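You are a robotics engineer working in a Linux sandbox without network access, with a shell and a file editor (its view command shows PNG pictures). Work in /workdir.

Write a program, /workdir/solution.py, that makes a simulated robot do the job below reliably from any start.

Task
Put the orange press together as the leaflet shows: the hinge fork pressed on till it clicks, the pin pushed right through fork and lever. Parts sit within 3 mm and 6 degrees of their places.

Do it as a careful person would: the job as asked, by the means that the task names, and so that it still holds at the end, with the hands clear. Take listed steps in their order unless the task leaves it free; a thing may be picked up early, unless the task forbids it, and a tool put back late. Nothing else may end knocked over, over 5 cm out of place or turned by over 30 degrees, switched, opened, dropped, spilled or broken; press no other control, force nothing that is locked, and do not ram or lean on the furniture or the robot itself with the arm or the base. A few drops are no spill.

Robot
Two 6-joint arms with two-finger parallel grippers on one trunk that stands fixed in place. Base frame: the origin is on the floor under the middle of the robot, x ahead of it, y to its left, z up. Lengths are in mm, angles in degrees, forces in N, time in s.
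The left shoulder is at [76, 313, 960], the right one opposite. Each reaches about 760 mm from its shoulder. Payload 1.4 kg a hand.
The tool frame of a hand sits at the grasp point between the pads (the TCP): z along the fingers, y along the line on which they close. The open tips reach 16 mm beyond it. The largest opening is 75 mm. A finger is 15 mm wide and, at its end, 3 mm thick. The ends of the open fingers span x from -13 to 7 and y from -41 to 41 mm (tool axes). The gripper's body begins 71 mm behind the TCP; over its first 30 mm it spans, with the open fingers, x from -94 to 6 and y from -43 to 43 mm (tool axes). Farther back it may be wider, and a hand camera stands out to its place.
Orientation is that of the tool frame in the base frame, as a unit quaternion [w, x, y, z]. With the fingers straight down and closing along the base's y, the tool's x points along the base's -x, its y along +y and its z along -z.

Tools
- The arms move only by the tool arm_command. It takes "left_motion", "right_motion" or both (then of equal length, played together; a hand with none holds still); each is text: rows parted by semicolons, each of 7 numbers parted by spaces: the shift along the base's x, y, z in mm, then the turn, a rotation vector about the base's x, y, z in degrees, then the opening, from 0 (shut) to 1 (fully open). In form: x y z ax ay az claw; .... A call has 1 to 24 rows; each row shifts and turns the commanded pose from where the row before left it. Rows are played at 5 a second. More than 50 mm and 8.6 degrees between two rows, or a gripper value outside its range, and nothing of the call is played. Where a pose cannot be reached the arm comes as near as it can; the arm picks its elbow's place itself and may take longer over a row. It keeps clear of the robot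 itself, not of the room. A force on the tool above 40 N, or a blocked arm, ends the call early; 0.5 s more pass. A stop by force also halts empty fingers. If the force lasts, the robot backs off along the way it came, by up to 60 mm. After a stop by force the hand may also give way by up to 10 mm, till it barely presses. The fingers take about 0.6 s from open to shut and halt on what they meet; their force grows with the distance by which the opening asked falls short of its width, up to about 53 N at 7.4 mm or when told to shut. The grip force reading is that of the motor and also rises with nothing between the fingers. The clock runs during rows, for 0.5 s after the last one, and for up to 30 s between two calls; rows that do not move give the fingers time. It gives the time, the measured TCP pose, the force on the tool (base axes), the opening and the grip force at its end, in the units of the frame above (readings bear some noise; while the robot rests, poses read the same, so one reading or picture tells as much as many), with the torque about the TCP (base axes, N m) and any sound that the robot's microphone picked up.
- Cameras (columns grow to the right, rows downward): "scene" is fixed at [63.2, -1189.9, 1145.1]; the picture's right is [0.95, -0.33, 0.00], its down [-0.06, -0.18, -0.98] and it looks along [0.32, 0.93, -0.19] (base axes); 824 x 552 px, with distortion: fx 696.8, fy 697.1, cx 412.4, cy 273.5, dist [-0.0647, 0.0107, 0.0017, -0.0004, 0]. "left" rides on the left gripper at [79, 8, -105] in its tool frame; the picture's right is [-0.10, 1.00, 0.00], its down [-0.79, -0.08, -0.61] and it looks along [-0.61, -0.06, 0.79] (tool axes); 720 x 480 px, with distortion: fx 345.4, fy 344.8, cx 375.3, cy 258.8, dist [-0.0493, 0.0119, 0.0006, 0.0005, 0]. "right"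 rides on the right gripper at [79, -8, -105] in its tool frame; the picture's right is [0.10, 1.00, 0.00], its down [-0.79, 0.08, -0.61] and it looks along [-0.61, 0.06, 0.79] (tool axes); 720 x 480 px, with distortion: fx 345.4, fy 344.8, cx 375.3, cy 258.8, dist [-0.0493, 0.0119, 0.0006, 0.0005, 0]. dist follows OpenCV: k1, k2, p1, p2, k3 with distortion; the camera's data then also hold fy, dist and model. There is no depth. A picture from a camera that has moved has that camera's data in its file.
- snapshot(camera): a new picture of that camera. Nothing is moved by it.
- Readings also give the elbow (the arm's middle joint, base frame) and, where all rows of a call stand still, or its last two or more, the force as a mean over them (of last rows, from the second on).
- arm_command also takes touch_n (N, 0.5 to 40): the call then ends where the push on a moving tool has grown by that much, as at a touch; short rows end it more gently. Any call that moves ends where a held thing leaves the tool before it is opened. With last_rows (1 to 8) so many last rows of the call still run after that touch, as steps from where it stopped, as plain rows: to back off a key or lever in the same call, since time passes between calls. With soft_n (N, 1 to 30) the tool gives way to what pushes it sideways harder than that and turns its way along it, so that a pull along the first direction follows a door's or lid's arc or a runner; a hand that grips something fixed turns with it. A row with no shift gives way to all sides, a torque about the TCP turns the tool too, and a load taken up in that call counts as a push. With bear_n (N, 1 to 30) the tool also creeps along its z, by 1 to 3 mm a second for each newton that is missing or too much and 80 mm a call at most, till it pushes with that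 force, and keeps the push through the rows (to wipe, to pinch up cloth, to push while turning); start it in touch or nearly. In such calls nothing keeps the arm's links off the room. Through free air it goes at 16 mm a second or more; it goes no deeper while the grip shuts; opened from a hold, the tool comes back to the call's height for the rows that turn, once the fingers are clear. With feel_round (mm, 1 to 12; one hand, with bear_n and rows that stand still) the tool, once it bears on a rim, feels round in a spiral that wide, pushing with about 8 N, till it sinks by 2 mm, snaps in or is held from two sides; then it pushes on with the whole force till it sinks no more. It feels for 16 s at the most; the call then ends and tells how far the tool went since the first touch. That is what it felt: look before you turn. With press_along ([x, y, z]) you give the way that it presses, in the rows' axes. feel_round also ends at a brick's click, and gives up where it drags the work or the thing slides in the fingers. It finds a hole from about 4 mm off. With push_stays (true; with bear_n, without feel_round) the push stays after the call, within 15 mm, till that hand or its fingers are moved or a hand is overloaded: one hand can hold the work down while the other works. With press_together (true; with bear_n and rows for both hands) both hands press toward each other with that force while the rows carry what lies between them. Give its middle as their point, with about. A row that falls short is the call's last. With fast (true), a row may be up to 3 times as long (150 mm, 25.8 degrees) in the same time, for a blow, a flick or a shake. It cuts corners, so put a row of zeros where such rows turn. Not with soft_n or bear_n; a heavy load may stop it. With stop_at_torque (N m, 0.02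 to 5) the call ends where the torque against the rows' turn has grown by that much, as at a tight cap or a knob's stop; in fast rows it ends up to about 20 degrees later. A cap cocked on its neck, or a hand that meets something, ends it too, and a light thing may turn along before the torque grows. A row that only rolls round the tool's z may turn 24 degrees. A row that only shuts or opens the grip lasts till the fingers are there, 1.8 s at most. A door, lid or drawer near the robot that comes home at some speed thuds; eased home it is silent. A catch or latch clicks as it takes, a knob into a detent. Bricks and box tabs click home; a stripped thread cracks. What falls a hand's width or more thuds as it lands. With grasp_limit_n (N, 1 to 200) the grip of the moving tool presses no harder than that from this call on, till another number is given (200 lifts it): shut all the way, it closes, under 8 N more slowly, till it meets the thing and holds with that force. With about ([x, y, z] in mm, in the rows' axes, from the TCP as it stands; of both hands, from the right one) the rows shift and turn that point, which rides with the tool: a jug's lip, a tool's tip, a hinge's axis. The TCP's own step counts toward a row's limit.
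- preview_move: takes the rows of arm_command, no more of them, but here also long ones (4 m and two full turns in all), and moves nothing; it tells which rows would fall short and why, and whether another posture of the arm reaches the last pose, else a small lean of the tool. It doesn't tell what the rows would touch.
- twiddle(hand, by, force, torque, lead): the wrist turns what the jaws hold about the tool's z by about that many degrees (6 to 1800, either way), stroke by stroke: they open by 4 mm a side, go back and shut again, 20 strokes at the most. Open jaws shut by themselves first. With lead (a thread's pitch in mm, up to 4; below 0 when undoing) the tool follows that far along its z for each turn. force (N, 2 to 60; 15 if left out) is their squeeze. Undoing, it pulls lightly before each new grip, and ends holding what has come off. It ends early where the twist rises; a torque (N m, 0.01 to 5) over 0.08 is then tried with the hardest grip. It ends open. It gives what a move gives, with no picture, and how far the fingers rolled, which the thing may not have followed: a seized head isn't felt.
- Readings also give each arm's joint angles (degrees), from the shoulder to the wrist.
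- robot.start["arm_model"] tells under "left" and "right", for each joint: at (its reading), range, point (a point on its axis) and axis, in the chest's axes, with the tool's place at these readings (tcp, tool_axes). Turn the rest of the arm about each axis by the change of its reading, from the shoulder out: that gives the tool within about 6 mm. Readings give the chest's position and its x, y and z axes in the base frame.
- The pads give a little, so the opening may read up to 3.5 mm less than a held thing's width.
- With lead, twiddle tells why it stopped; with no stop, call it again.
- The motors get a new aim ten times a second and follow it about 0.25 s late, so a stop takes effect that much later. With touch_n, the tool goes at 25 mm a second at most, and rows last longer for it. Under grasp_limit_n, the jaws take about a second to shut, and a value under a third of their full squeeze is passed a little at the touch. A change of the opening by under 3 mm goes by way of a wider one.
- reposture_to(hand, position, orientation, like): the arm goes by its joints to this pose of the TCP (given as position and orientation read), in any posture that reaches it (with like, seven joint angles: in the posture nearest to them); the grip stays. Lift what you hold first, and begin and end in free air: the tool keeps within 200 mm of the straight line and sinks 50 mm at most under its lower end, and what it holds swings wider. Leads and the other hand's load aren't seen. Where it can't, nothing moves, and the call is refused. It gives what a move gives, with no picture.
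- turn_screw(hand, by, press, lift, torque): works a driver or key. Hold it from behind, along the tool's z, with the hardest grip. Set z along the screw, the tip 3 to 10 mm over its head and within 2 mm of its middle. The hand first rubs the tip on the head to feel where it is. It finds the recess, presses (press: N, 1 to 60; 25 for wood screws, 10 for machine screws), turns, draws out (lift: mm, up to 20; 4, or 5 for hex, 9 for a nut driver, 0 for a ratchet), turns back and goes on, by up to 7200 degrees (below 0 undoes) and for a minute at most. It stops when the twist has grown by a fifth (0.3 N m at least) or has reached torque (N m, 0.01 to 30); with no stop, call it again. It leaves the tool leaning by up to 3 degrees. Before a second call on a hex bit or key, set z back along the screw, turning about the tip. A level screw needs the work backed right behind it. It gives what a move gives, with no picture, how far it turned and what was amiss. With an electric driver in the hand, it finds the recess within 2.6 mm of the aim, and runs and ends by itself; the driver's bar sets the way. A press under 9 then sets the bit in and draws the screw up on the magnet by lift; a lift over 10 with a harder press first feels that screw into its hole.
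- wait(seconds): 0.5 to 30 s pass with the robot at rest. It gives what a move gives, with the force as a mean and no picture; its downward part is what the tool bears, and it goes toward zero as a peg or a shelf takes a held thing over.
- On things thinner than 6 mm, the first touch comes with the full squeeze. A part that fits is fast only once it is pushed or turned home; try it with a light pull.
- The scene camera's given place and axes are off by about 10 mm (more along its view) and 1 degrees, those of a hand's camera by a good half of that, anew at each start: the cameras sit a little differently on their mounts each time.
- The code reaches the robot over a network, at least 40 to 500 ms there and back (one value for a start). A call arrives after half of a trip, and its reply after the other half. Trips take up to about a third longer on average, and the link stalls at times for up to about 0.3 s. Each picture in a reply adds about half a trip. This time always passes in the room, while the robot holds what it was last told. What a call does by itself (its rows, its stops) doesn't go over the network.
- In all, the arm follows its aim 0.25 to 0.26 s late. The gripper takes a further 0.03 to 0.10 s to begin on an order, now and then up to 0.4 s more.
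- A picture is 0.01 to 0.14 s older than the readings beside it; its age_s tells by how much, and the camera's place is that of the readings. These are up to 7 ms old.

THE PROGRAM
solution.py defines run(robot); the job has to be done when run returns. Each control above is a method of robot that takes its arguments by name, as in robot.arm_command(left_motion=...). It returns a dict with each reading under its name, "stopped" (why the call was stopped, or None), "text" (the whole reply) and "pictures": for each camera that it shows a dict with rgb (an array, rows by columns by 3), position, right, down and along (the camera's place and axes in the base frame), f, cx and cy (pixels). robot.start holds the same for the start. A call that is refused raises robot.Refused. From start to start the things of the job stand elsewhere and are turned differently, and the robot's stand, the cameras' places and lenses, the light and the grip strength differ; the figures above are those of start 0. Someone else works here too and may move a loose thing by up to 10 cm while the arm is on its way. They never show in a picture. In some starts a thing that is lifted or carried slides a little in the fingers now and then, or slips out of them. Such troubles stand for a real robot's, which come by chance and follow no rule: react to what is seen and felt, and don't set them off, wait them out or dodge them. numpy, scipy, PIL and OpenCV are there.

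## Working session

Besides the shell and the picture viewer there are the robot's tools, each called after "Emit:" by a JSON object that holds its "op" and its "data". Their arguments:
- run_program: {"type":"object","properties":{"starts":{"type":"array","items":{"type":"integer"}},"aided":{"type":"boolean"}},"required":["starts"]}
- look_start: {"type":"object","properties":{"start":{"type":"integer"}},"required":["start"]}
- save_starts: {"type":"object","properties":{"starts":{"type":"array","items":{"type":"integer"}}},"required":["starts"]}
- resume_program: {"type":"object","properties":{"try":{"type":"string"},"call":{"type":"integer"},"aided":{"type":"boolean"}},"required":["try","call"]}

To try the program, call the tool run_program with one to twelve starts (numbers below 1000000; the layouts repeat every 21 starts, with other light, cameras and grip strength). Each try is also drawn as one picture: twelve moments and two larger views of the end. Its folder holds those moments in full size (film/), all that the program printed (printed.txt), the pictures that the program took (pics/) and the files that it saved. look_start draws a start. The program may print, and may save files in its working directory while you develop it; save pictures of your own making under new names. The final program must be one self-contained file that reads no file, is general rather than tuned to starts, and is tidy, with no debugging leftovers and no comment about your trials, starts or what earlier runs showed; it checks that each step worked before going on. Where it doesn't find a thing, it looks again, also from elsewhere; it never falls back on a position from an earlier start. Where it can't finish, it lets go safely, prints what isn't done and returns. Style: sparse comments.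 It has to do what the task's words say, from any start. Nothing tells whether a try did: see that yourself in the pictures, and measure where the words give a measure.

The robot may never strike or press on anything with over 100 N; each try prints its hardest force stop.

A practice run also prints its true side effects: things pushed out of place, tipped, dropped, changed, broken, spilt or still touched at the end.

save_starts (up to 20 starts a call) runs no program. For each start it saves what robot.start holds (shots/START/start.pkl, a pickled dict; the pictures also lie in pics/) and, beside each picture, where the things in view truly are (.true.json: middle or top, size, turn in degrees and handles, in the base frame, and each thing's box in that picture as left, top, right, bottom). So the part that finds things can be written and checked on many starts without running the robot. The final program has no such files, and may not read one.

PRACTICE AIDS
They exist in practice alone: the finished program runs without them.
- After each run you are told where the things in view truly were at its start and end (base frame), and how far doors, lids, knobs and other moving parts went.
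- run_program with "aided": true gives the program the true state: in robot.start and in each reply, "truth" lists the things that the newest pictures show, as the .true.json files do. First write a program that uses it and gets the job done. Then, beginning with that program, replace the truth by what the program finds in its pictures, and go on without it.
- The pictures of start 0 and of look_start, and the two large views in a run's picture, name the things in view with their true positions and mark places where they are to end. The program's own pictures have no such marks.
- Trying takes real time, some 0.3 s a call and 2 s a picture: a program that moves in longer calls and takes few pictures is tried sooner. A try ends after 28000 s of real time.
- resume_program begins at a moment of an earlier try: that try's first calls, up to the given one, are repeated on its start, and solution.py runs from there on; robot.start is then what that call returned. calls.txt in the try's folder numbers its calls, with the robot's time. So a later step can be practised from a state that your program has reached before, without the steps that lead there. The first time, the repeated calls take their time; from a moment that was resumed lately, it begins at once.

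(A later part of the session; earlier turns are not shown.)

```bash
cd /workdir/dev; wc -l src/*; cat src/e_arm*
```

```text
   100 src/a_geo.py
    95 src/b_mesh.py
   224 src/c_kit.py
   359 src/d_vision.py
   298 src/e_arm.py
   237 src/f_plan.py
   122 src/g_find.py
   164 src/h_room.py
   378 src/i_parts.py
   303 src/j_job.py
  2280 total


# ---------------------------------------------------------------- arms

class Dropped(Exception):
    pass


class Arm:
    """One arm. 'Read' poses and joints are the motors'; all others are corrected by what the camera has seen."""

    # Joint offsets, sag of four joints per metre of lever, shoulder shift, tool nudge.
    PRIOR = np.r_[np.zeros(6), np.radians([0, 0, 8, 0]), np.zeros(9)]
    SPREAD = np.r_[np.radians([1.2, 1.2, 1.2, 2.5, 2.5, 2.5, 1.5, 1.5, 5, 4]), [1.] * 3, [.8] * 3, np.radians([.3] * 3)]
    SOFTNESS = np.radians([.7, .7, .9, 5.5, 5.7, 8]) / 1000

    def __init__(self, robot, side):
        self.robot, self.side, self.sign = robot, side, 1 if side == 'left' else -1
        start = robot.start
        model = start['arm_model'][side]
        live = [k for k, axis in enumerate(model['axis']) if any(axis)]
        chest = pose(rigid(np.transpose(start['chest axes'])), start['chest position'])
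        self.home, self.range = np.radians(model['at'])[live], np.radians(model['range'])[live]
        self.point, self.axis = apply(chest, model['point'])[live], unit(np.array(model['axis'])[live] @ chest[:3, :3].T)
        self.flange = chest @ pose(rigid(np.transpose(model['tool_axes'])), model['tcp'])
        self.wrist = self.point[4] + self.axis[4] * (self.axis[4] @ (self.point[5] - self.point[4]))
        self.errors, self.bias, self.sightings = self.PRIOR.copy(), np.eye(4), []
        self.load, self.hold, self.pinch, self.weight = None, None, 0., 0.
        self.parked, self.heard, self.lag = False, '', np.zeros(6)
        self.note(start)
        self.command, self.opening = self.read.copy(), 75.
        picture = start['pictures'][side]
        self.mount = self.drawn_mount = inv(self.read) @ camera_pose(picture)
        fingers = picture['rgb'][-50:].reshape(-1, 3).astype(float)
        white = np.median(fingers[fingers.sum(1) < np.percentile(fingers.sum(1), 70)], 0)
        self.white = (white + 1) / (white[0] + 1)

    def chain(self, q):
        """Tool poses, joint points and joint axes for rows of joint angles."""
        q = np.atleast_2d(q)
        R, t, points, axes = np.tile(np.eye(3), (len(q), 1, 1)), np.zeros((len(q), 3)), [], []
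        for p, a, angle in zip(self.point, self.axis, (q - self.home).T):
            points.append(R @ p + t)
            axes.append(R @ a)
            K, angle = skew(a), angle[:, None, None]
            R = R @ (np.eye(3) + np.sin(angle) * K + (1 - np.cos(angle)) * (K @ K))
            t = points[-1] - R @ p
        T = np.tile(np.eye(4), (len(q), 1, 1))
        T[:, :3, :3], T[:, :3, 3] = R, t
        return T @ self.flange, np.stack(points, 1), np.stack(axes, 1)

    def solve(self, T):
        """Joint angles, elbow up, for tool poses; the elbow is stretched where they are too far."""
        T = np.reshape(T, (-1, 4, 4))
        P, A, n = self.point, self.axis, self.axis[1]
        x0, z0 = self.flange[:3, 0], self.flange[:3, 2]
        wrist = T[:, :3, :3] @ apply(inv(self.flange), self.wrist) + T[:, :3, 3]
        swing = angle_about(A[0], self.wrist - P[0], wrist - P[0])
        wrist, x, z = [turned(v, A[0], -swing) for v in (wrist - P[0], T[:, :3, 0], T[:, :3, 2])]
        pitch = angle_about(n, z0, z)
        span = wrist + P[0] - turned(self.wrist - P[3], n, pitch) - P[1]
        upper, fore = P[2] - P[1], P[3] - P[2]
        bend = (dot(span, span) - upper @ upper - fore @ fore) / (2 * norm(upper) * norm(fore))
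        elbow = np.arccos(np.clip(bend, -1, 1)) - angle_about(n, upper, fore)
        shoulder = angle_about(n, upper + turned(fore, n, elbow), span)
        x, z = turned(x, n, -pitch), turned(z, n, -pitch)
        yaw = angle_about(A[4], z0, z)
        roll = angle_about(A[5], x0, turned(x, A[4], -yaw))
        q = self.home + np.c_[swing, shoulder, elbow, pitch - shoulder - elbow, yaw, roll]
        middle = self.range.mean(1)
        return (q - middle + np.pi) % (2 * np.pi) - np.pi + middle

    def slack(self, q):
        """Degrees left to the nearest joint limit or to a stretched elbow."""
        low, high = np.degrees(q - self.range[:, 0]), np.degrees(self.range[:, 1] - q)
        return np.minimum(low - [0, 0, 24, 0, 12, 0], high - [0, 0, 12, 0, 12, 0]).min(-1)

    def offsets(self, q, errors):
        T, points, axes = self.chain(q)
        hand = T[:, :3, :3] @ [-44, 0, -120] + T[:, :3, 3]
        lever = dot(axes, cross(hand[:, None] - points, -Z)) / 1000
        return errors[:6] + lever * np.r_[0, errors[6:10], 0]

    def tools(self, q, errors=None):
        """Where the tool is at these read joint angles."""
        e = self.errors if errors is None else errors
        return shift(e[10:13]) @ self.chain(q + self.offsets(q, e))[0] @ nudge(np.eye(4), e[13:]) @ self.bias

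    def joints(self, T):
        """The read joint angles that bring the tool to these poses."""
        e = self.errors
        q = self.solve(shift(-e[10:13]) @ T @ inv(nudge(np.eye(4), e[13:]) @ self.bias))
        return q - self.offsets(q - e[:6], e)

    @property
    def q(self):
        return self.solve(self.read)[0]

    @property
    def tool(self):
        return self.tools(self.q)[0]

    def give(self, q, point, force):
        """How far the joints yield to a force on a point of the tool."""
        T, points, axes = self.chain(q)
        lever = (T[:, :3, :3] @ point + T[:, :3, 3])[:, None] - points
        return (self.SOFTNESS * dot(axes, cross(lever, np.reshape(force, (-1, 1, 3))))).reshape(np.shape(q))

    def droop(self, q):
        return 0 * q if self.load is None else self.give(q, apply(self.hold, self.load.shape.middle), -self.weight * Z)

    @property
    def asked(self):
        q = self.solve(self.command)[0]
        return q + self.droop(q)

    @property
    def aimed(self):
        return self.tools(self.asked)[0]

    def note(self, reply):
        quaternion = np.roll(reply[self.side + '_orientation'], -1)
        self.read = pose(Rotation.from_quat(quaternion).as_matrix(), reply[self.side + '_position'])
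        self.width, self.force = reply[self.side + '_gripper_width'], np.array(reply[self.side + '_wrist_force'])
        self.reply = reply
        if self.load is not None:
            self.load.T = self.tool @ self.hold

    def commands(self, Q):
        low, high = self.range.T
        return self.chain(np.clip(Q - self.droop(Q), low + np.radians([.3, .3, 17, .3, .3, .3]), high - np.radians(.3)))[0]

    def play(self, Q, rest=1, **options):
        """Asks for these read joint angles, a row each. Returns why the arm stopped early, if it did."""
        poses = [self.command]
        for T in self.commands(Q) if len(Q) else []:
            last, d = poses[-1], gap(poses[-1], T)
            n = int(max(norm(d[:3]) / 48, np.degrees(norm(d[3:])) / 8.4)) + 1
            poses += [nudge(last, d * (k + 1) / n) for k in range(n)]
        poses += poses[-1:] * rest
        rows = [gap(A, B) * np.r_[1, 1, 1, np.degrees([1, 1, 1])] for A, B in zip(poses, poses[1:])]
        for k in range(0, len(rows), 24):
            text = ';'.join(' '.join('%.3f' % v for v in (*row, self.opening / 75)) for row in rows[k:k + 24])
            self.note(self.robot.arm_command(**{self.side + '_motion': text}, **options))
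            stopped = self.reply['stopped'] or 'out of reach' in self.reply['text'] and 'out of reach'
            self.command, self.heard = poses[min(k + 24, len(rows))], self.heard + str(self.reply.get('heard', ''))
            if self.load is not None and (self.width < .3 * self.pinch or 'left the tool' in str(stopped)):
                self.load = None
                self.anchor()
                raise Dropped
            if stopped:
                log('stopped', self.side, stopped, self.reply['text'].partition('out of reach')[2][:130])  # dev
                self.anchor()
                return stopped

    def anchor(self):
        """Sets the command anew to where the arm is, since a stop leaves it unknown."""
        self.command, T = self.read.copy(), self.commands(self.q[None])[0]
        with suppress(self.robot.Refused):
            self.note(self.robot.reposture_to(
                hand=self.side, position=T[:3, 3].tolist(), like=list(self.reply[self.side + '_joint angles']),
                orientation=np.roll(Rotation.from_matrix(T[:3, :3]).as_quat(), 1).tolist()))
            self.command = T
        log('anchor', self.command is T, apart(self.read, T))  # dev

    def steer(self, T, step=12., rest=1, **options):
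        """Commands a straight line to the tool pose T, or as far along it as the arm reaches."""
        start = self.aimed
        n = int(max(apart(start, T)[0] / step, apart(start, T)[1] / 4)) + 1
        Q = self.joints(np.array([nudge(start, gap(start, T) * (k + 1) / n) for k in range(n)]))
        Q = Q[np.minimum.accumulate(self.slack(Q)) > min(-4, self.slack(self.asked) - 1)]
        return self.play(Q, max(rest, not len(Q)), **options)

    def settle(self, T, within=1., tries=3, way=None, point=np.zeros(3), weights=np.eye(3)):
        """Brings a point of the tool to its place in T by the readings; False if it is blocked. With a way, each try
        ends in a run-up along it, so that the joints' friction does not bend a move that goes on that way."""
        self.miss = np.inf  # dev
        goal = self.joints(T)[0]
        back = np.zeros((1, 6)) if way is None else np.outer([1, 1, .5, 0], self.joints(shifted(T, -12 * way))[0] - goal)
        if self.slack(goal) < -4:
            return False
        if apart(self.aimed, T)[0] > 7 or apart(self.tool, T)[0] > 5:
            self.steer(T) if way is None else self.play(goal + back)
        for k in range(tries):
            error, ahead = goal - self.q, apply(T, point) - apply(self.tool, point)
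            miss = norm(weights @ ahead) + .2 * apart(self.tool, T)[1]
            self.miss = miss  # dev
            if miss < within * (1 + .06 * k) or np.abs(error).max() > .1:
                break
            self.play(self.asked + error * max(.9 - .15 * k, .35) + back)
            if way is None and self.force @ unit(ahead) < -9:
                log('blocked', ahead, self.force)  # dev
                self.steer(self.tool)
                return False
        self.lag = np.clip(self.asked - self.q, -.04, .04)
        return True

    def press(self, poses, point, forces, step=5.):
        """Goes through tool poses, commanding each so far beyond that a point of the tool presses with its force."""
        Q = self.joints(poses)
        Q += self.lag + self.give(Q, point, forces)
        n = int(apart(self.aimed, self.tools(Q[:1])[0])[0] / step) + 1
        return self.play(np.r_[np.linspace(self.asked, Q[0], n + 1)[1:-1], Q])

    def grip(self, opening, rows=2, **options):
        self.opening = float(np.clip(opening, 0, 75))
        return self.play([], rows, **options)

    def look(self):
        picture = self.robot.snapshot(camera=self.side)['pictures'][self.side]
        self.read = camera_pose(picture) @ inv(self.drawn_mount)
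        view = View(picture, self.tool @ self.mount, self.white, Body(self.fingers, inv(self.mount)))
        view.arm, view.q, self.view = self, self.q, view
        if self.load is not None:
            self.load.T = self.tool @ self.hold
        return view

    def imagine(self, T, width=None):
        """The view that the camera would have from the pose T."""
        return View(self.view.picture, T, hand=Body(hand_shape(self.side, round(width or self.width)), inv(self.mount)))

    @property
    def fingers(self):
        return hand_shape(self.side, round(self.width))

    def trust(self, view):
        """Corrects the arm, near this posture, by the camera pose that a fit gave the view."""
        self.bias = self.bias @ inv(self.tools(view.q)[0]) @ view.T @ inv(self.mount)

    def find_mount(self, views):
        """Places the camera on the hand by the outlines of the fingers."""
        hands = [Body(v.hand.shape, np.eye(4), rims_only=True) for v in views]
        for v in views:
            v.T, v.hand = self.drawn_mount, None
        d = np.arange(-16.5, 17, 1.5)
        shifts = np.stack(np.meshgrid(d, d, d), -1).reshape(-1, 3)
        outlines = [Outline(v, hand, step=8) for v, hand in zip(views, hands)]
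        score = sum(o.rate(o.view.project(o.P - shifts[:, None])) for o in outlines)
        for v in views:
            v.T = shift(shifts[score.argmax()]) @ v.T
        ties = [Tie(views[0], 6, .5, T=self.drawn_mount)] + [Tie(v, .02, .01, views[0]) for v in views[1:]]
        fit(list(zip(views, hands)), ties)
        self.mount = views[0].T
        for v, hand in zip(views, hands):
            v.T, v.hand = self.tools(v.q)[0] @ self.mount, Body(hand.shape, inv(self.mount))

    def spheres(self, q, width, load=np.zeros((0, 3))):
        """Centres and radii that fill the hand, its load and the forearm, for rows of joint angles."""
        T, (_, _, elbow, pitch, yaw, _) = self.tools(q), self.chain(q + self.errors[:6])[1].transpose(1, 0, 2)
        local, radii = hand_spheres(self.side, round(width))
        limb = [elbow + (pitch - elbow) * t for t in np.linspace(0, 1, 7)] + [(pitch + yaw) / 2, yaw]
        hand = np.r_[load, local] @ T[:, :3, :3].transpose(0, 2, 1) + T[:, None, :3, 3]
        return np.concatenate([hand, np.stack(limb, 1)], 1), np.r_[np.zeros(len(load)), radii, [40] * 6, 46, 44, 52]

    def skin(self, q, width=None):
        """Points on a shell round the whole arm, which the other arm may touch but not enter."""
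        centres, radii = self.spheres(q[None], width or self.width)
        _, shoulder, elbow = self.chain(q)[1][0, :3]
        centres, radii = np.r_[centres[0], np.linspace(shoulder, elbow, 7)], np.r_[radii, [45] * 7]
        ball = unit(np.random.default_rng(0).normal(size=(60, 3)))
        few = (radii > 0) | (np.arange(len(radii)) % 8 == 0)
        return np.r_[centres, (centres[few, None] + ball * (radii[few, None, None] + 12)).reshape(-1, 3)]


def camera_pose(picture):
    return pose(rigid(np.c_[picture['right'], picture['down'], picture['along']]), picture['position'])


def sighting(view, outlines, base):
    """What a fitted view says about its camera: joint angles, pose in the base's frame, and a weight matrix."""
    J = np.vstack([o.slopes()[1] * np.sqrt(o.weight)[:, None] for o in outlines])
    spread = inv(J.T @ J / 2 + 1e-4 * np.eye(6)) + np.diag(np.r_[[.7] * 3, np.radians([.2] * 3)] ** 2)
    return view.q, inv(base.T) @ view.T, np.linalg.cholesky(inv(spread)).T


def calibrate(arms, base):
    """Finds the arms' errors and the place of the base from their sightings of it."""
    arms = [arm for arm in arms if arm.sightings]
    data = [[np.array(column) for column in zip(*arm.sightings)] for arm in arms]

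    def unpack(x):
        return nudge(base.T, np.r_[x[:2], 0, 0, 0, x[2] / 100]), Arm.PRIOR + Arm.SPREAD * x[3:].reshape(len(arms), -1)

    def residuals(x):
        T, errors = unpack(x)
        out = [x[3:]]
        for arm, e, (q, seen, W) in zip(arms, errors, data):
            A, B = T @ seen, arm.tools(q, e) @ arm.mount
            miss = dot(W, np.c_[B[:, :3, 3] - A[:, :3, 3], logr(B[:, :3, :3] @ A[:, :3, :3].transpose(0, 2, 1))][:, None])
            out.append((miss / (1 + dot(miss, miss)[:, None] / 40) ** .25).ravel())
        return np.concatenate(out)

    for arm in arms:
        arm.bias = np.eye(4)
    x = np.concatenate([np.zeros(3)] + [(arm.errors - Arm.PRIOR) / Arm.SPREAD for arm in arms])
    base.T, errors = unpack(least_squares(residuals, x, max_nfev=10, ftol=1e-3).x)
    for arm, e in zip(arms, errors):
        arm.errors = e
```

```bash
cd /workdir/dev; cat src/j_job*
```

```text
# ---------------------------------------------------------------- the job

HOVER = 10.


class Unsure(Exception):
    pass


class Job(Bench):
    def __init__(self, robot):
        super().__init__(robot)
        self.pushed = set()

    def post_observer(self, name, leg):
        """Puts the free hand's camera where it sees the joint across the holding hand's line of sight."""
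        arm, part, axis, goal = leg.arm, self.kit[name], self.axis(name), self.goal(name)
        eye, focus = self.other(arm), apply(goal, part.mouth) - axis * part.travel
        blind = focus - (arm.tool @ arm.mount)[:3, 3]
        tight = part.tight @ goal[:3, :3].T
        blind = unit(blind @ tight.T @ tight)
        q, cameras = viewpoints(eye, focus - 15 * Z, 170, 330, 2500, self.rng.integers(1 << 30))
        ray = focus - cameras[:, :3, 3]
        score = 2 * norm(cross(unit(ray), blind), axis=1) - 2 * np.abs(unit(ray)[:, 2] + .4)
        score -= norm(ray, axis=1) / 250 + .1 * norm(q - eye.q, axis=1)
        seat = goal @ inv(arm.hold)
        way = [nudge(arm.tool, gap(arm.tool, seat) * t) for t in np.linspace(0, 1, 5)] + [backed(seat, leg.way_out, 55)]
        swept = [arm.skin(k) for k in arm.joints(np.array(way))]
        space = Space(eye, np.vstack([self.obstacles(), *swept]), floor=TABLE + 40)
        hand = [Body(arm.fingers, arm.tool)]
        picks = [k for k in np.argsort(-score)[:150] if space.clearance(q[k:k + 1], eye.width)[0] > 20][:20]
        for k in sorted(picks, key=lambda k: -score[k] - 2 * clarity(eye.imagine(cameras[k]), focus, 40, hand, False))[:4]:
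            if self.move(eye, q[k]):
                return [arm, eye]
        return [arm]

    def measure(self, name, arms, far=False):
        """Fits a part and the press in fresh views; the first arm may hold the part. Returns the part's outlines."""
        body, built, arm = self.parts[name], self.built(), arms[0]
        views = [a.look() for a in arms]
        poses, hand = [v.T for v in views], Body(arm.fingers, arm.tool)
        others = self.bodies() + [hand]
        for view in views if far else ():
            self.align(view)
        hand.T = views[0].T @ inv(arm.mount)
        if arm.load is body:
            body.T = hand.T @ arm.hold
        ties = [Tie(v, 2, .5, T=T) for v, T in zip(views, poses)] + [Tie(b, .6, .6) for b in built[1:]]
        ties += [self.in_hand(views[0], .6) if arm.load is body else steady(body, .5)]
        outlines, _ = fit([(v, b) for v in views for b in built + [body]], ties, others, (8, 5, 3, 2, 2))
        for view in views:
            if support([o for o in outlines if o.view is view]) > .4:
                view.arm.trust(view)
        if arm.load is body:
            arm.hold = inv(arm.tool) @ body.T
        log('measure', ' '.join('%.2f/%d' % (o.support(), len(o.P)) for o in outlines), *[gap(T, v.T)[:3] for v, T in zip(views, poses)]); shot('measure', outlines, body)  # dev
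        return [o for o in outlines if o.body is body]

    def track(self, name, arms, far=False):
        """The offset of the held part from its seat, as seen now."""
        outlines = self.measure(name, arms, far)
        if support(outlines) < .6 or any(len(o.P) > 25 and o.support() < .5 for o in outlines):
            self.feel(*arms)
            if support(self.measure(name, arms, True)) < .35:
                raise Unsure
        return self.offset(name)

    def short(self, name, arm, distance):
        """The tool pose that holds a part so far short of its seat."""
        return shifted(self.goal(name), -self.axis(name) * distance) @ inv(arm.hold)

    def poise(self, name, arms, aim):
        """Holds the mouth of a part just short of the seat's, off to the side by aim. Returns how far it has to go."""
        arm, part, R = arms[0], self.kit[name], self.goal(name)[:3, :3]
        weights = (.75 * part.tight.T @ part.tight + .25 * np.eye(3)) @ R.T
        room = 6 if name == 'lever' else 3
        for _ in range(4):
            T = shifted(self.short(name, arm, part.travel + room), R @ aim)
            arm.settle(T, .55, 14, R @ part.way, apply(arm.hold, part.mouth), weights)
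            along, aside, _ = self.track(name, arms)
            log('poised %.1f' % arm.miss, '%.1f' % (along - part.travel), aside, '%.1f' % _)  # dev
            if norm(weights @ R @ (aside + aim)) < .8:
                break
            room += 3 * (along < part.travel + 1.5)
        return along - part.travel

    def push(self, name, arm, T, force, rub=0.):
        """Leans on the work from the tool pose T with a force in the press's axes.
        With rub, the part goes round once and wobbles, so that a chamfer may catch or a jam come loose."""
        part, goal = self.kit[name], self.goal(name)
        R, entrance = goal[:3, :3], goal @ shift(part.mouth - part.way * part.travel)
        loop = rub * circle(1, 12)[np.arange(14 if rub else 1) % 12]
        sides = loop[:, :len(part.tight)] @ part.tight
        turns = np.radians(.6 * cross(part.way, sides) + np.outer(.8 * rub * np.sin(np.arange(len(loop))), part.way))
        poses = [entrance @ pose(rotv(turn), side) @ inv(entrance) @ T for side, turn in zip(sides, turns)]
        return arm.press(np.array(poses), apply(arm.hold, part.mouth), (force + .6 * sides) @ R.T)

    def enter(self, name, leg, arms):
        """Starts the held part on its way into the seat, trying round the place where it seems to be."""
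        arm, part = arms[0], self.kit[name]
        for attempt, sidestep in enumerate((0, 1.1, -1.1, 0, -2.2, 2.2, 0, 1.1, -1.1)):
            if attempt in (3, 6):
                arms[:] = self.post_observer(name, leg)
            # The soft arm skids on what it misses, so it aims where the skid leads across the opening.
            mouth, q = apply(arm.hold, part.mouth), arm.q
            yielded = apply(arm.tools(q + arm.give(q, mouth, self.axis(name)))[0], mouth) - apply(arm.tool, mouth)
            yielded = yielded @ self.goal(name)[:3, :3]
            skid = part.tight.T @ part.tight @ yielded / (yielded @ part.way)
            across = cross(part.way, unit(skid)) if len(part.tight) > 1 else part.tight[0]
            aim = unit(skid) * min(1.6 * norm(skid), 1.3) + sidestep * across - 1.5 * part.stop
            log('skid', skid, aim)  # dev
            if self.feel_in(name, arms, aim):
                return
        raise Unsure

    def feel_in(self, name, arms, aim):
        arm, part, axis = arms[0], self.kit[name], self.axis(name)
        ahead, poised = self.poise(name, arms, aim), arm.tool
        if norm(part.tight @ self.offset(name)[1]) > 7:
            return False
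        arm.steer(shifted(arm.aimed, axis * (ahead + 5)), 2)
        log('touch', '%.1f' % (self.offset(name)[0] - part.travel), self.offset(name)[1], arm.force)  # dev
        for rub in (0, .8, 1.5, 2.2, 3):
            self.push(name, arm, shifted(poised, axis * (gap(poised, arm.tool)[:3] @ axis + 1)), 2.2 * part.way, rub)
            along, aside, _ = self.offset(name)
            log('rub', rub, '%.1f' % (along - part.travel), aside, arm.force)  # dev
            if along < part.travel - 5 or norm(part.tight @ aside) > 5:
                break
        along = self.track(name, arms)[0]
        log('entered', rub, '%.1f' % (along - part.travel), self.offset(name)[1], '%.1f' % self.offset(name)[2], arm.force)  # dev
        return along < part.travel - 4

    def slide_in(self, name, arm):
        """Moves an entered part on for as long as it goes freely, keeping it off its side stop."""
        part, before, along = self.kit[name], np.inf, self.offset(name)[0]
        while 3 < along < before - 4:
            T = self.short(name, arm, max(along - part.stride, -1))
            self.push(name, arm, shifted(T, self.goal(name)[:3, :3] @ part.stop * -1.5), 0 * Z)
            before, along = along, self.offset(name)[0]
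            log('slid %.1f' % along, self.offset(name)[1], arm.force)  # dev
        return along

    def push_home(self, name, leg, arms):
        """Pushes a part on, harder and with a rub where it sticks, until it is in its seat; the fork has to click."""
        arm, part, along, before = arms[0], self.kit[name], self.offset(name)[0], np.inf
        for k, share_of_force in enumerate((.2, .35, .5, .65, .8, 1, 1)):
            before = self.slide_in(name, arm) if along < before - 1.5 else along
            force = share_of_force * (part.push if before < 3 else norm(part.push) * part.way)
            rub = min(1 + k / 2, 3) * (before > 3 or k > 1)
            if self.push(name, arm, self.short(name, arm, max(before - 2, -1)), force, rub) == 'out of reach':
                arms[:] = self.post_observer(name, leg)
            along, aside, _ = self.track(name, arms, True)
            log('home', k, rub, '%.1f' % along, aside, '%.1f' % _, arm.force, arm.heard)  # dev
            if before < 3 and along < 1.4 and aside @ part.stop < .8 and (name != 'fork' or 'snap' in arm.heard):
                break
        if along < (1.5 if name == 'fork' else 3):
            self.pushed.add(name)
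        elif along > max(part.travel - 14, 5):
            if name == 'pin':
                self.pushed.discard('lever')
                self.seated.remove('lever')
            raise Unsure

    def swing(self):
        """How far the middle of the lever is off the press's centre line."""
        lever = self.parts['lever']
        return apply(inv(self.base.T) @ lever.T, lever.shape.middle)[1]

    def straighten(self, arms):
        """Turns the held lever, within the play of the hinge, until it lies along the press."""
        arm, middle = arms[0], arms[0].load.shape.middle
        for _ in range(3):
            log('swing %.1f' % self.swing(), self.offset('lever'))  # dev
            if abs(self.swing()) < 1:
                return
            T = arm.load.T @ pose(rotv(-self.swing() / middle[0] * Z)) @ inv(arm.hold)
            arm.settle(T, .5, 4, point=apply(arm.hold, middle), weights=self.base.T[:3, 1:2].T)
            self.track('lever', arms)

    def fit_on(self, name, leg):
        arm, part, body = leg.arm, self.kit[name], self.parts[name]
        engaged, hover = self.engaged(name), part.travel + HOVER
        arm.hold, arm.heard = arm.hold @ part.twin(body.T if engaged else leg.target, self.goal(name)), ''
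        body.T = arm.tool @ arm.hold
        if not engaged and not self.carry(arm, self.short(name, arm, hover) @ arm.hold):
            return False
        arms = self.post_observer(name, leg)
        mark('hover_' + name, (self, leg, arms))  # dev
        try:
            self.track(name, arms, True)
            if not engaged:
                self.enter(name, leg, arms)
            self.push_home(name, leg, arms)
            if name == 'lever' and name in self.pushed:
                self.straighten(arms)
        except Unsure:
            log('UNSURE')  # dev
            if name != 'lever' or 'pin' not in self.seated:
                arm.steer(shifted(arm.tool, -self.axis(name) * max(hover + 15 - self.offset(name)[0], 10)))
                return False
        self.let_go(arm, leg.grasp.width + 14, leg.way_out)
        body.rest = None
        if support(self.measure(name, arms, True)) < .4 or not self.in_seat(name):
            self.failures.append((arm, name, leg.grasp.entry))
            self.lose(name)
        return True

    def in_seat(self, name, slack=1.):
        along, aside, tilt = self.offset(name)
        log('seat?', name, '%.1f' % along, aside, '%.1f' % tilt)  # dev
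        home = name in self.pushed or name not in ('fork', 'lever')
        swing = abs(self.swing()) if name == 'lever' else 0
        if name == 'lever': log('swing? %.1f' % self.swing())  # dev
        return home and max(along / 2.2, -along / 4, norm(aside) / 2.5, tilt / 4.5, swing / 2) < slack

    def advance(self, name):
        """One carry of a part toward its seat."""
        part, body, goal, engaged = self.kit[name], self.parts[name], self.goal(name), self.engaged(name)
        goals = [goal @ inv(part.twin(body.T, goal))] if engaged else [goal @ S for S in part.alike]
        planner = Planner(self.arms, part, body.T, goals, self.axis(name), self.obstacles(body), self.bodies(body),
                          lambda arm: self.handicap(name, arm))
        leg = planner.first_leg(iter(()) if engaged else self.spots(name))
        if leg is None:
            if apply(body.T, body.shape.V)[:, 2].min() < TABLE + 22 and not engaged:
                self.rake(name)
            return self.balk(name, 'cannot be reached')
        log('leg', name, leg.arm.side, 'hops', leg.hops, 'cost %.1f' % leg.cost, 'grasp', leg.grasp.T[:3, 3], leg.grasp.T[:3, 1], leg.grasp.T[:3, 2], leg.way_in, leg.way_out, leg.onward and ('HANDOVER', leg.target[:3, 3], leg.onward.grasp.T[:3, 3], leg.onward.final))  # dev
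        arm = leg.arm
        self.park(self.other(arm))
        if not self.take(name, leg):
            return
        if not engaged:
            arm.steer(backed(arm.aimed, leg.way_in, 45), 8)
        held = engaged or self.feel(arm)
        while held and leg.onward is not None:
            held = self.hand_over(name, leg)
            leg = leg.onward if held else leg
        if not (held and (self.fit_on if leg.final else self.set_down)(name, leg)):
            self.put_back(name, leg)

    def inspect(self):
        """Looks the press over from both sides, and strikes off the parts that are not in their seats."""
        middle, built = apply(self.base.T, (-50, 0, 110)), self.built()
        views = [self.look_at(arm, middle, 100, 230, 330, ignore=built, steep=.4) for arm in self.arms]
        views = [view for view in views if view is not None]
        for view in views:
            self.align(view)
        ties = [Tie(v, 2, .5) for v in views] + [Tie(b, 2, 2) for b in built[1:]]
        outlines, _ = fit([(v, b) for v in views for b in built], ties, self.bodies(), (8, 5, 3, 2, 2))
        shot('inspect', outlines)  # dev
        for name in self.seated[:]:
            own = [o for o in outlines if o.body is self.parts[name]]
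            log('inspect', name, '%.2f' % support(own), sum(len(o.P) for o in own))  # dev
            unseen = sum(len(o.P) for o in own) > 40 and support(own) < .3
            if CARRIERS.get(name) in self.missing() and not unseen:
                self.seated.remove(name)
            elif unseen or not self.in_seat(name, 1.2):
                self.seated.remove(name)
                self.lose(name)

    def work(self):
        if self.base is None:
            self.survey()
        rounds = dict.fromkeys(self.kit, 0)
        while self.missing():
            name = self.missing()[0]
            mark('plan_' + name, self)  # dev
            rounds[name] += 1
            if rounds[name] > 24:
                raise Stuck(f'the {name} could not be fitted')
            while name not in self.parts:
                self.seek(name)
            if self.in_seat(name):
                self.seated.append(name)
                if name in ('fork', 'lever', 'pin'):
                    self.inspect()
                continue
            try:
                self.advance(name)
            except Dropped:
                log('DROPPED', name, apply(self.parts[name].T, self.parts[name].shape.middle))  # dev
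                self.lose(name)

    def leave(self):
        """Lets go of what is still held, on the press if it is well in and else on the table, and takes the hands away."""
        for arm in self.arms:
            for name in [name for name, body in self.parts.items() if body is arm.load]:
                with suppress(Dropped, arm.robot.Refused):
                    self.let_go(arm, arm.width + 14, 0) if self.engaged(name) else self.put_away(name, arm)
        for arm in self.arms:
            with suppress(Dropped, arm.robot.Refused):
                self.park(arm)


def run(robot):
    job = Job(robot)
    try:
        job.work()
    except Exception as trouble:
        print(f"Not done: {', '.join(job.missing())} ({trouble}).")
    job.leave()
```

```bash
cd /workdir/dev; cat src/i_parts*
```

```text
# ---------------------------------------------------------------- loose parts

CARRIERS = {'funnel': 'ring', 'strainer': 'funnel', 'lever': 'fork', 'pin': 'fork'}


class Bench(Room):
    """Finding, taking and setting down the parts."""

    def __init__(self, robot):
        super().__init__(robot)
        self.seated, self.failures, self.balked, self.last_seen = [], [], [], {}

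    def built(self):
        return [self.base] + [self.parts[name] for name in self.seated]

    def missing(self):
        return [name for name in self.kit if name not in self.seated]

    def axis(self, name):
        return self.goal(name)[:3, :3] @ self.kit[name].way

    def goal(self, name):
        """The seat of a part, on what carries it."""
        below = CARRIERS.get(name)
        if below is None:
            return self.base.T @ self.kit[name].seat
        carrier = self.parts[below].T
        if below == 'funnel':
            carrier = pose(self.base.T[:3, :3], carrier[:3, 3] + 55 * (carrier[:3, 2] - Z))
        return carrier @ inv(self.kit[below].seat) @ self.kit[name].seat

    def offset(self, name):
        """How far a part is short of its seat, how far its mouth has to go to the side (press axes), and its tilt."""
        part, goal, T = self.kit[name], self.goal(name), self.parts[name].T
        T = T @ part.twin(T, goal)
        d = part.mouth - apply(inv(goal) @ T, part.mouth)
        turn = np.degrees(logr(goal[:3, :3].T @ T[:3, :3]))
        return d @ part.way, d - part.way * (d @ part.way), norm(turn - part.spin * (turn @ part.spin))

    def engaged(self, name):
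        part, (along, aside, tilt) = self.kit[name], self.offset(name)
        return -4 < along < part.travel - 3.5 and norm(part.tight @ aside) < 3.5 and norm(aside) < 12 and tilt < 9

    def wood_round(self, points):
        cells = np.rint((points[:, :2] - GRID[0, 0]) / CELL).astype(int)
        return self.margin[tuple(np.clip(cells, 0, np.array(self.margin.shape) - 1).T)]

    def spots(self, name):
        """Poses on bare wood where a part may be set down for a new grasp: upright ones, then all others."""
        part, margin = self.kit[name], self.margin
        taken = cKDTree(self.obstacles(self.parts[name])[:, :2])
        leaning = [resting(part.shape, rot(Z, a) @ [.85, 0, .5]) for a in (0, 90, 180, 270) if name in ('ring', 'strainer')]
        for rests, stride in ((part.rests[:1], 10), (part.rests[1:] + leaning, 20)):
            places = GRID[::stride, ::stride][margin[::stride, ::stride] > 35]
            places = places[(places[:, 0] > 230) & (places[:, 0] < 620) & (np.abs(places[:, 1]) < 380)]
            places = places[taken.query(places)[0] > 45]
            poses = [pose(rot(Z, yaw), (*p, TABLE)) @ shift(-apply(rest, part.anchor) * [1, 1, 0]) @ rest
                     for p in places for rest in rests for yaw in range(0, 360 // part.turns(rest), 30)]
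            yield [T for T in poses if self.wood_round(apply(T, part.shape.cloud(25))).min() > 10]

    def handicap(self, name, arm):
        """Costs for the grasps that are like ones that have failed."""
        G = np.array([g.entry for g in self.kit[name].grasps])
        failed = [T for who, what, T in self.failures if (who, what) == (arm, name)]
        return sum(2.5 * np.exp(-norm((G - T)[:, :3] / [.6, .6, .6, 25], axis=(1, 2)) ** 2) for T in failed)

    def lose(self, name):
        if name in self.parts:
            self.last_seen[name] = self.parts.pop(name).T

    def balk(self, name, why):
        """Has a part looked for anew, unless that has not helped several times."""
        self.lose(name)
        self.balked.append(name)
        if self.balked.count(name) > 4:
            raise Stuck(f'the {name} {why}')

    def respot(self, name, view):
        """Refits a loose part in a new view, unless it is hidden, searching round its last place if it is not there."""
        def refit(S):
            fresh = Body(body.shape, body.T @ S, body.rest @ S if lying else None)
            outline = Outline(view, fresh, others, step=5, most=120)
            if len(outline.P) < 12:
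                return 0, None
            pixels, _ = slide([outline], 24 if lying else 8)
            fresh.T = shifted(fresh.T, view.T[:3, :2] @ (pixels / view.f * np.median(outline.place()[0][:, 2])))
            outlines, _ = fit([(view, fresh)], [steady(fresh, 1.3 if lying else .3)], others, (9, 6, 4, 3, 2, 2))
            log('respot', name, '%.2f' % support(outlines, min(len(outline.P), 40)), gap(body.T, fresh.T) * DEG); shot('respot', outlines)  # dev
            return support(outlines, min(len(outline.P), 40)), fresh

        part, body, lying = self.kit[name], self.parts[name], self.parts[name].rest is not None
        others = self.bodies(body) + [Body(arm.fingers, arm.tool) for arm in self.arms if arm.load is body]
        if not lying:
            self.align(view)
        score, fresh = refit(np.eye(4))
        if fresh is None:
            return True
        # The fork looks much the same back to front.
        if name == 'fork' and lying and (rival := refit(pose(rot(Z, 180))))[0] > score + .05:
            score, fresh = rival
        if score < .6:
            searched = find(part, [view], others, apply(body.T, body.shape.middle), 160)
            score, fresh = searched if searched[0] > score + .08 * (score > .5) else (score, fresh)
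            log('  search', '%.2f' % score, gap(body.T, fresh.T) * DEG)  # dev
        if score > .5:
            twin = part.twin(fresh.T, body.T)
            body.T, body.rest = fresh.T @ twin, None if fresh.rest is None else fresh.rest @ twin
            return True
        self.lose(name)

    def align(self, view):
        """Corrects an arm by its view of the press, if that shows enough of it, or finds that the press has moved."""
        def registered():
            view.T = start
            return support(register(view, built, 20, others, mm=2.5, degrees=.7)[0]) > .5

        others, built, start = self.bodies(), self.built(), view.T
        points, poses = sum(len(Outline(view, b, others).P) for b in built), [b.T for b in built]
        if points > 60 and registered():
            return view.arm.trust(view)
        view.T = start
        score, base = find(BASE, [view], self.bodies(*built), self.base.T[:3, 3], 250) if points > 150 else (0, None)
        if score > .5 and (apart(base.T, self.base.T)[0] > 8 or apart(base.T, self.base.T)[1] > 4):
            for body in built:
                body.T = on_table(base.T) @ inv(poses[0]) @ body.T
            log('PRESS MOVED?', score, gap(poses[0], self.base.T) * DEG)  # dev
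            if registered():
                return view.arm.trust(view)
            for body, T in zip(built, poses):
                body.T, view.T = T, start

    def seek_on_press(self, name):
        """Looks for a part where it was last seen, on the way to its seat, and cocked in it."""
        def rating(T):
            return sum(slide([Outline(v, Body(part.shape, T), others, step=5, most=120)], 6)[1] for v in views)

        part, best = self.kit[name], (.6, None)
        middle = apply(self.goal(name), part.shape.middle)
        views = [self.look_at(arm, middle, 60, 200, 330, ignore=self.built()) for arm in self.arms]
        views, others = [v for v in views if v is not None], self.bodies()
        for view in views:
            self.align(view)
        short = [shifted(self.goal(name), -self.axis(name) * d) for d in np.arange(0, part.travel, 4)]
        trials = [Body(part.shape, T, None) for T in [short[0], *sorted(short[1:], key=rating)[-3:], self.last_seen[name]]]
        tilts = np.radians(level(np.r_[circle(12, 6), circle(24, 10)], 0))
        cocked = [nudge(shifted(self.goal(name), part.shape.radius * .7 * norm(t) * Z), np.r_[0, 0, 0, t]) for t in tilts]
        starts = [self.goal(name), self.last_seen[name]] + sorted(cocked, key=rating, reverse=True)[:7]
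        roamed = (roam(Body(part.shape, T, None), views, others, 6, 5, (1, .7, .5, .25)) for T in starts if best[0] < .7)
        for body in chain(trials, roamed) if views else ():
            outlines, _ = fit([(v, body) for v in views], [steady(body, .5)], others, (8, 5, 3, 2, 2))
            beyond = apply(inv(self.goal(name)) @ body.T, part.shape.middle) - part.shape.middle
            if beyond @ part.way < 5 or norm(beyond) > 40:
                best = max(best, (support(outlines), body), key=lambda t: t[0])
            log('on press', name, '%.2f' % support(outlines), gap(self.goal(name), body.T) * DEG); shot('press', outlines)  # dev
        return best[1], views

    def seek(self, name):
        """Looks for a part from above, near its last place first and then all over the bench."""
        part, body, views = self.kit[name], None, []
        plate = apply(self.base.T, (-60, 0, 0))
        places = [np.array([x, y, TABLE]) for x in (380, 600) for y in (-250, 0, 250)] + [plate]
        self.floor = TABLE + 85
        if name in self.last_seen:
            middle = np.r_[apply(self.last_seen[name], part.shape.middle)[:2], TABLE]
            if norm(middle - plate) < 125 or self.balked.count(name) % 2:
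                body, views = self.seek_on_press(name)
            places = [middle] * 3 + sorted(places, key=lambda p: norm(p - middle))
        while places and body is None:
            place, known = places.pop(0), np.array([v.T[:3, 3] for v in views[-2:]] + [np.zeros(3)])
            for arm in sorted(self.arms, key=lambda a: -a.sign * place[1]):
                fresh = lambda q: np.minimum(norm((arm.tools(q) @ arm.mount)[:, None, :3, 3] - known, axis=2).min(1), 150) / 100
                view = self.look_at(arm, place, 110, 260, 380, fresh)
                if view is not None:
                    views = views[-2:] + [view]
                    break
            score, body = find(part, views, self.bodies(), place, 330) if views else (0, None)
            if score < .62 and place is plate and views:
                score, body = max((score, body), find(part, views, self.bodies(), plate=self.base), key=lambda t: t[0])
            log('seek', name, '%.2f' % score, body and (apply(body.T, body.shape.middle), body.T[2, :3]))  # dev
            mark('seek_' + name, (self, views, place))  # dev
            if score < (.72 if len(views) == 1 else .58) - .01 * self.balked.count(name):
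                body = None
        self.floor = TABLE
        if body is None:
            return self.balk(name, 'was not found')
        self.parts[name] = body

    def strokes(self, body):
        """Free slides of a body over the table; first those that leave it in the open and well within reach."""
        points, tree, found = apply(body.T, body.shape.cloud(6)), cKDTree(self.obstacles(body)), []
        for d in level(np.r_[circle(40, 20), circle(70, 20), circle(110, 20)], 0):
            room = np.array([tree.query(points + d * t, distance_upper_bound=70)[0] for t in np.linspace(0, 1, 9)])
            rubs, middle = (room < 4).sum(1), points.mean(0) + d
            far = min(norm(middle[:2] - arm.point[0, :2]) for arm in self.arms)
            here, there = self.wood_round(np.array([middle - d, middle]))
            if rubs.max() <= rubs[0] + 3 and there > min(here - 6, 30):
                found.append((min(room[-1].min(), 60) - max(far - 400, 340 - middle[0], 0) / 2 - norm(d) / 8, d))
        return [d for _, d in sorted(found, key=lambda f: -f[0])]

    def rake_poses(self, arm, body, d, n=1500):
        """Tool poses for the shut fingertips to slide a body by d: over the start, at it, and at the end. Or None."""
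        points, rng = apply(body.T, body.shape.cloud(3)), self.rng
        middle, low, top = points.mean(0), points[:, 2].min(), points[:, 2].max()
        central = points[np.argsort(np.abs((points - middle) @ cross(unit(d), Z)))[:len(points) // 3]]
        tips = rng.choice(central, n) - unit(d) * rng.uniform(10, 30, (n, 1))
        tips[:, 2] = low + 7 + (top - low - 13) * rng.uniform(0, 1, n) ** 2
        outward = np.degrees(np.arctan2(*(middle - arm.point[0])[1::-1]))
        angles = rng.uniform([outward - 70, -72, -180], [outward + 70, 0, 180], (n, 3))
        starts = np.tile(np.eye(4), (n, 1, 1))
        starts[:, :3, :3] = Rotation.from_euler('ZYZ', angles, degrees=True).as_matrix() @ aim(0)
        starts[:, :3, 3] = tips - 16 * starts[:, :3, 2]
        sweep = [shift((d + 15 * unit(d)) * t) @ starts for t in np.linspace(0, 1, 7)]
        poses = np.stack([backed(starts, .8, k) for k in (70, 40, 15)] + sweep + [backed(sweep[-1], .8, 70)], 1)
        Q = arm.joints(poses.reshape(-1, 4, 4)).reshape(n, -1, 6)
        space, own, best = Space(arm, self.obstacles(body)), Space(arm, points), (0, None)
        for k in np.flatnonzero(arm.slack(Q).min(1) > 4)[:150]:
            room = min(own.clearance(Q[k, :4], 0).min(), 10)
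            if room > 4 and own.clearance(Q[k, 4:7], 0).min() < 0:
                room = min(room, space.clearance(Q[k], 0).min() + 1)
                best = max(best, ((room > 4) * (room + 10 - (tips[k, 2] - low) / 8), poses[k, [0, 3, -2]]), key=lambda b: b[0])
        return best[1]

    def rake(self, name):
        """Slides a part that cannot be gripped where it lies toward the open table, if there is a way to."""
        body = self.parts[name]
        ways = ((arm, d, self.rake_poses(arm, body, d)) for d in self.strokes(body)[:24] for arm in self.arms)
        for arm, d, (above, start, end) in islice((way for way in ways if way[2] is not None), 3):
            log('rake', name, arm.side, d, start[:3, 3], start[:3, 2])  # dev
            self.park(self.other(arm))
            before, opening, arm.opening = body.T, arm.opening, 0.
            if self.move(arm, arm.joints(above)[0]):
                if self.respot(name, arm.look()) and apart(before, body.T)[0] < 15:
                    seen = body.T[:3, 3] - before[:3, 3]
                    if arm.settle(shifted(start, seen), 2, 2):
                        arm.steer(shifted(arm.aimed, end[:3, 3] - start[:3, 3]), 6, touch_n=20)
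                        body.T = shifted(body.T, d)
                    arm.steer(backed(arm.tool, .8, 70))
                arm.opening = opening
                return
            arm.opening = opening

    def take(self, name, leg):
        """Grips a part. False if it was not where the plan had it, or was missed."""
        arm, grasp, body = leg.arm, leg.grasp, self.parts[name]
        above = backed(leg.origin @ grasp.entry, leg.way_in, 55)
        arm.opening = grasp.open
        if not self.move(arm, arm.joints(above)[0]):
            self.failures.append((arm, name, grasp.entry))
            return False
        free = True
        for looks in range(4):
            found = self.respot(name, arm.look())
            wanted = body.T @ grasp.entry
            if not found or apart(leg.origin @ grasp.entry, wanted)[0] > 18 or apart(leg.origin, body.T)[1] > 10:
                self.failures += [(arm, name, grasp.entry)] * (looks > 0 or not found)
                arm.steer(above)
                return False
            miss = gap(np.eye(4), inv(wanted) @ arm.tool)
            log('take miss', miss * DEG)  # dev
            if looks == 3 or not free or norm(miss / [2.5, 1.5, 2, .05, .08, .05]) < 1.2:
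                break
            if norm(miss[:3]) > 25:
                arm.steer(backed(wanted, leg.way_in, 30), rest=0)
            free = arm.settle(wanted)
        hold = inv(arm.tool) @ body.T
        arm.grip(0, 4)
        log('gripped', arm.width, arm.reply[arm.side + '_grip_force'])  # dev
        if abs(arm.width + 1 - grasp.width) > 4.5 or arm.width < .5:
            arm.grip(grasp.open, 3)
            arm.steer(above)
            self.failures.append((arm, name, grasp.entry))
            self.lose(name)
            return False
        slip = gap(np.eye(4), hold @ grasp.entry) * [1, 0, 1, 0, 1, 0]
        arm.load, arm.hold, arm.pinch = body, nudge(np.eye(4), slip) @ inv(grasp.T), arm.width
        arm.weight = self.kit[name].weight
        return True

    def feel(self, arm, *observers):
        """Finds how a part sits in the hand, where it may have slid and turned between the pads. False if unclear."""
        views, body, best = [a.look() for a in (arm, *observers)], arm.load, (.4, None)
        others, pairs = self.built() + [Body(arm.fingers, arm.tool) for _ in observers], [(v, body) for v in views]
        if sum(len(Outline(*pair, others).P) for pair in pairs) < 15:
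            return True
        sight = unit((apply(arm.hold, body.shape.middle) - arm.mount[:3, 3]) * [1, 0, 1])
        for turns, reach, slop, doubt in (([0], 3, 1, 0), (np.arange(-60, 61, 5), 27, 4, .05)):
            slips = np.array([a * sight + b * cross(sight, Y) for a in np.arange(-reach, reach + 1, 3 / len(views))
                              for b in np.arange(-reach, reach + .1, .75)]) @ arm.tool[:3, :3].T
            trials = []
            for turn in turns:
                body.T = arm.tool @ pose(rot(Y, turn), 6 * Z) @ shift(-6 * Z) @ arm.hold
                outlines = [Outline(*pair, others, step=5, most=90 // len(views)) for pair in pairs]
                rating = sum(o.rate(o.view.project(apply(body.T, o.P) + slips[:, None])) for o in outlines)
                rating *= (1 - norm(slips, axis=1) / 200 - abs(turn) / 600) / max(sum(len(o.P) for o in outlines), 30)
                trials.append((rating.max(), shifted(body.T, slips[rating.argmax()])))
            for _, body.T in sorted(trials, key=lambda t: -t[0])[:5]:
                outlines, _ = fit(pairs, [self.in_hand(views[0], slop)], others, (9, 6, 4, 3, 2, 2))
                best = max(best, (support(outlines) - doubt, body.T), key=lambda t: t[0])
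                log('feel %.2f' % support(outlines), gap(np.eye(4), inv(arm.tool) @ body.T @ inv(arm.hold)) * DEG); shot('feel', outlines)  # dev
            # From the holding hand alone, the shiny pin is easily taken for tilted.
            if best[0] > (.55 if body is self.parts.get('pin') and not observers else .72):
                break
        if best[1] is not None:
            if apart(arm.hold, inv(arm.tool) @ best[1])[0] > 4: log('SLID %.2f' % best[0], gap(arm.hold, inv(arm.tool) @ best[1]) * DEG)  # dev
            arm.hold = inv(arm.tool) @ best[1]
        body.T = arm.tool @ arm.hold
        if best[0] < .6:
            arm.play([])
        return best[1] is not None

    def in_hand(self, view, slop=1.):
        arm, mm, degrees = view.arm, np.array([2.5 * slop, .7, 2.5 * slop]), np.array([2, 5 * slop, 2])
        return Tie(arm.load, mm, degrees, view, np.eye(4), inv(arm.hold), inv(arm.mount))

    def carry(self, arm, T):
        """Takes the held part to the pose T. False if there is no way or its hold is unclear."""
        return any(self.move(arm, arm.joints(T @ inv(arm.hold))[0]) for _ in range(2)) and self.feel(arm)

    def let_go(self, arm, width, way):
        """Eases the arm, opens the fingers and draws them away."""
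        arm.weight = 0
        arm.steer(arm.tool)
        arm.load = None
        arm.grip(width, 3)
        arm.steer(backed(arm.tool, way, 55), 8)

    def hand_over(self, name, leg):
        """Holds a part out until the other hand has it."""
        giver, body = leg.arm, self.parts[name]
        rest, body.rest = body.rest, None
        if not (self.carry(giver, leg.target) and self.take(name, leg.onward)):
            self.parts[name], body.T, body.rest = body, giver.tool @ giver.hold, rest
            return False
        self.let_go(giver, leg.grasp.open, leg.way_out)
        self.park(giver)
        self.feel(leg.onward.arm)
        return True

    def put_back(self, name, leg):
        arm, T = leg.arm, leg.origin @ leg.grasp.entry
        self.failures.append((arm, name, leg.grasp.entry))
        log('put back')  # dev
        if self.parts[name].rest is not None and self.move(arm, arm.joints(backed(T, leg.way_in, 55))[0]):
            arm.steer(T, 5, touch_n=8)
            self.let_go(arm, leg.grasp.open, leg.way_in)
        else:
            self.put_away(name, arm)
        self.lose(name)

    def put_away(self, name, arm):
        """Lowers a held part, turned as it is, onto the nearest bare wood that the arm can get to."""
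        body = self.parts[name]
        points = apply(body.T, body.shape.cloud(12))
        middle, low = points.mean(0), min(points[:, 2].min(), arm.tool[2, 3] - 18)
        places = GRID[::6, ::6][self.margin[::6, ::6] > 50]
        room = np.minimum(cKDTree(self.obstacles(body)[:, :2]).query(places)[0] - body.shape.radius, 50)
        for p in places[np.argsort(norm(places - middle[:2], axis=1) - 8 * room)]:
            T = shifted(arm.tool, np.r_[p - middle[:2], TABLE - low])
            q = arm.joints(np.array([shifted(T, 45 * Z), T]))
            if arm.slack(q).min() > 0 and self.space(arm).clearance(q[:1], 75)[0] > 15 and self.move(arm, q[0]):
                arm.steer(T, 5, touch_n=8)
                break
        self.let_go(arm, arm.width + 24, 0)

    def set_down(self, name, leg):
        arm, body = leg.arm, self.parts[name]
        if not self.carry(arm, backed(leg.target @ inv(arm.hold), leg.way_out, 40) @ arm.hold):
            return False
        wanted = leg.target @ inv(arm.hold)
        arm.settle(shifted(wanted, 5 * Z), 1.5, 2)
        arm.steer(shifted(wanted, -4 * Z), 2.5)
        log('set down', gap(wanted, arm.tool) * DEG)  # dev
        self.let_go(arm, leg.grasp.open, leg.way_out)
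        body.T, body.rest = leg.target, shifted(leg.target, -np.r_[leg.target[:2, 3], TABLE])
        self.respot(name, arm.look())
        return True
```

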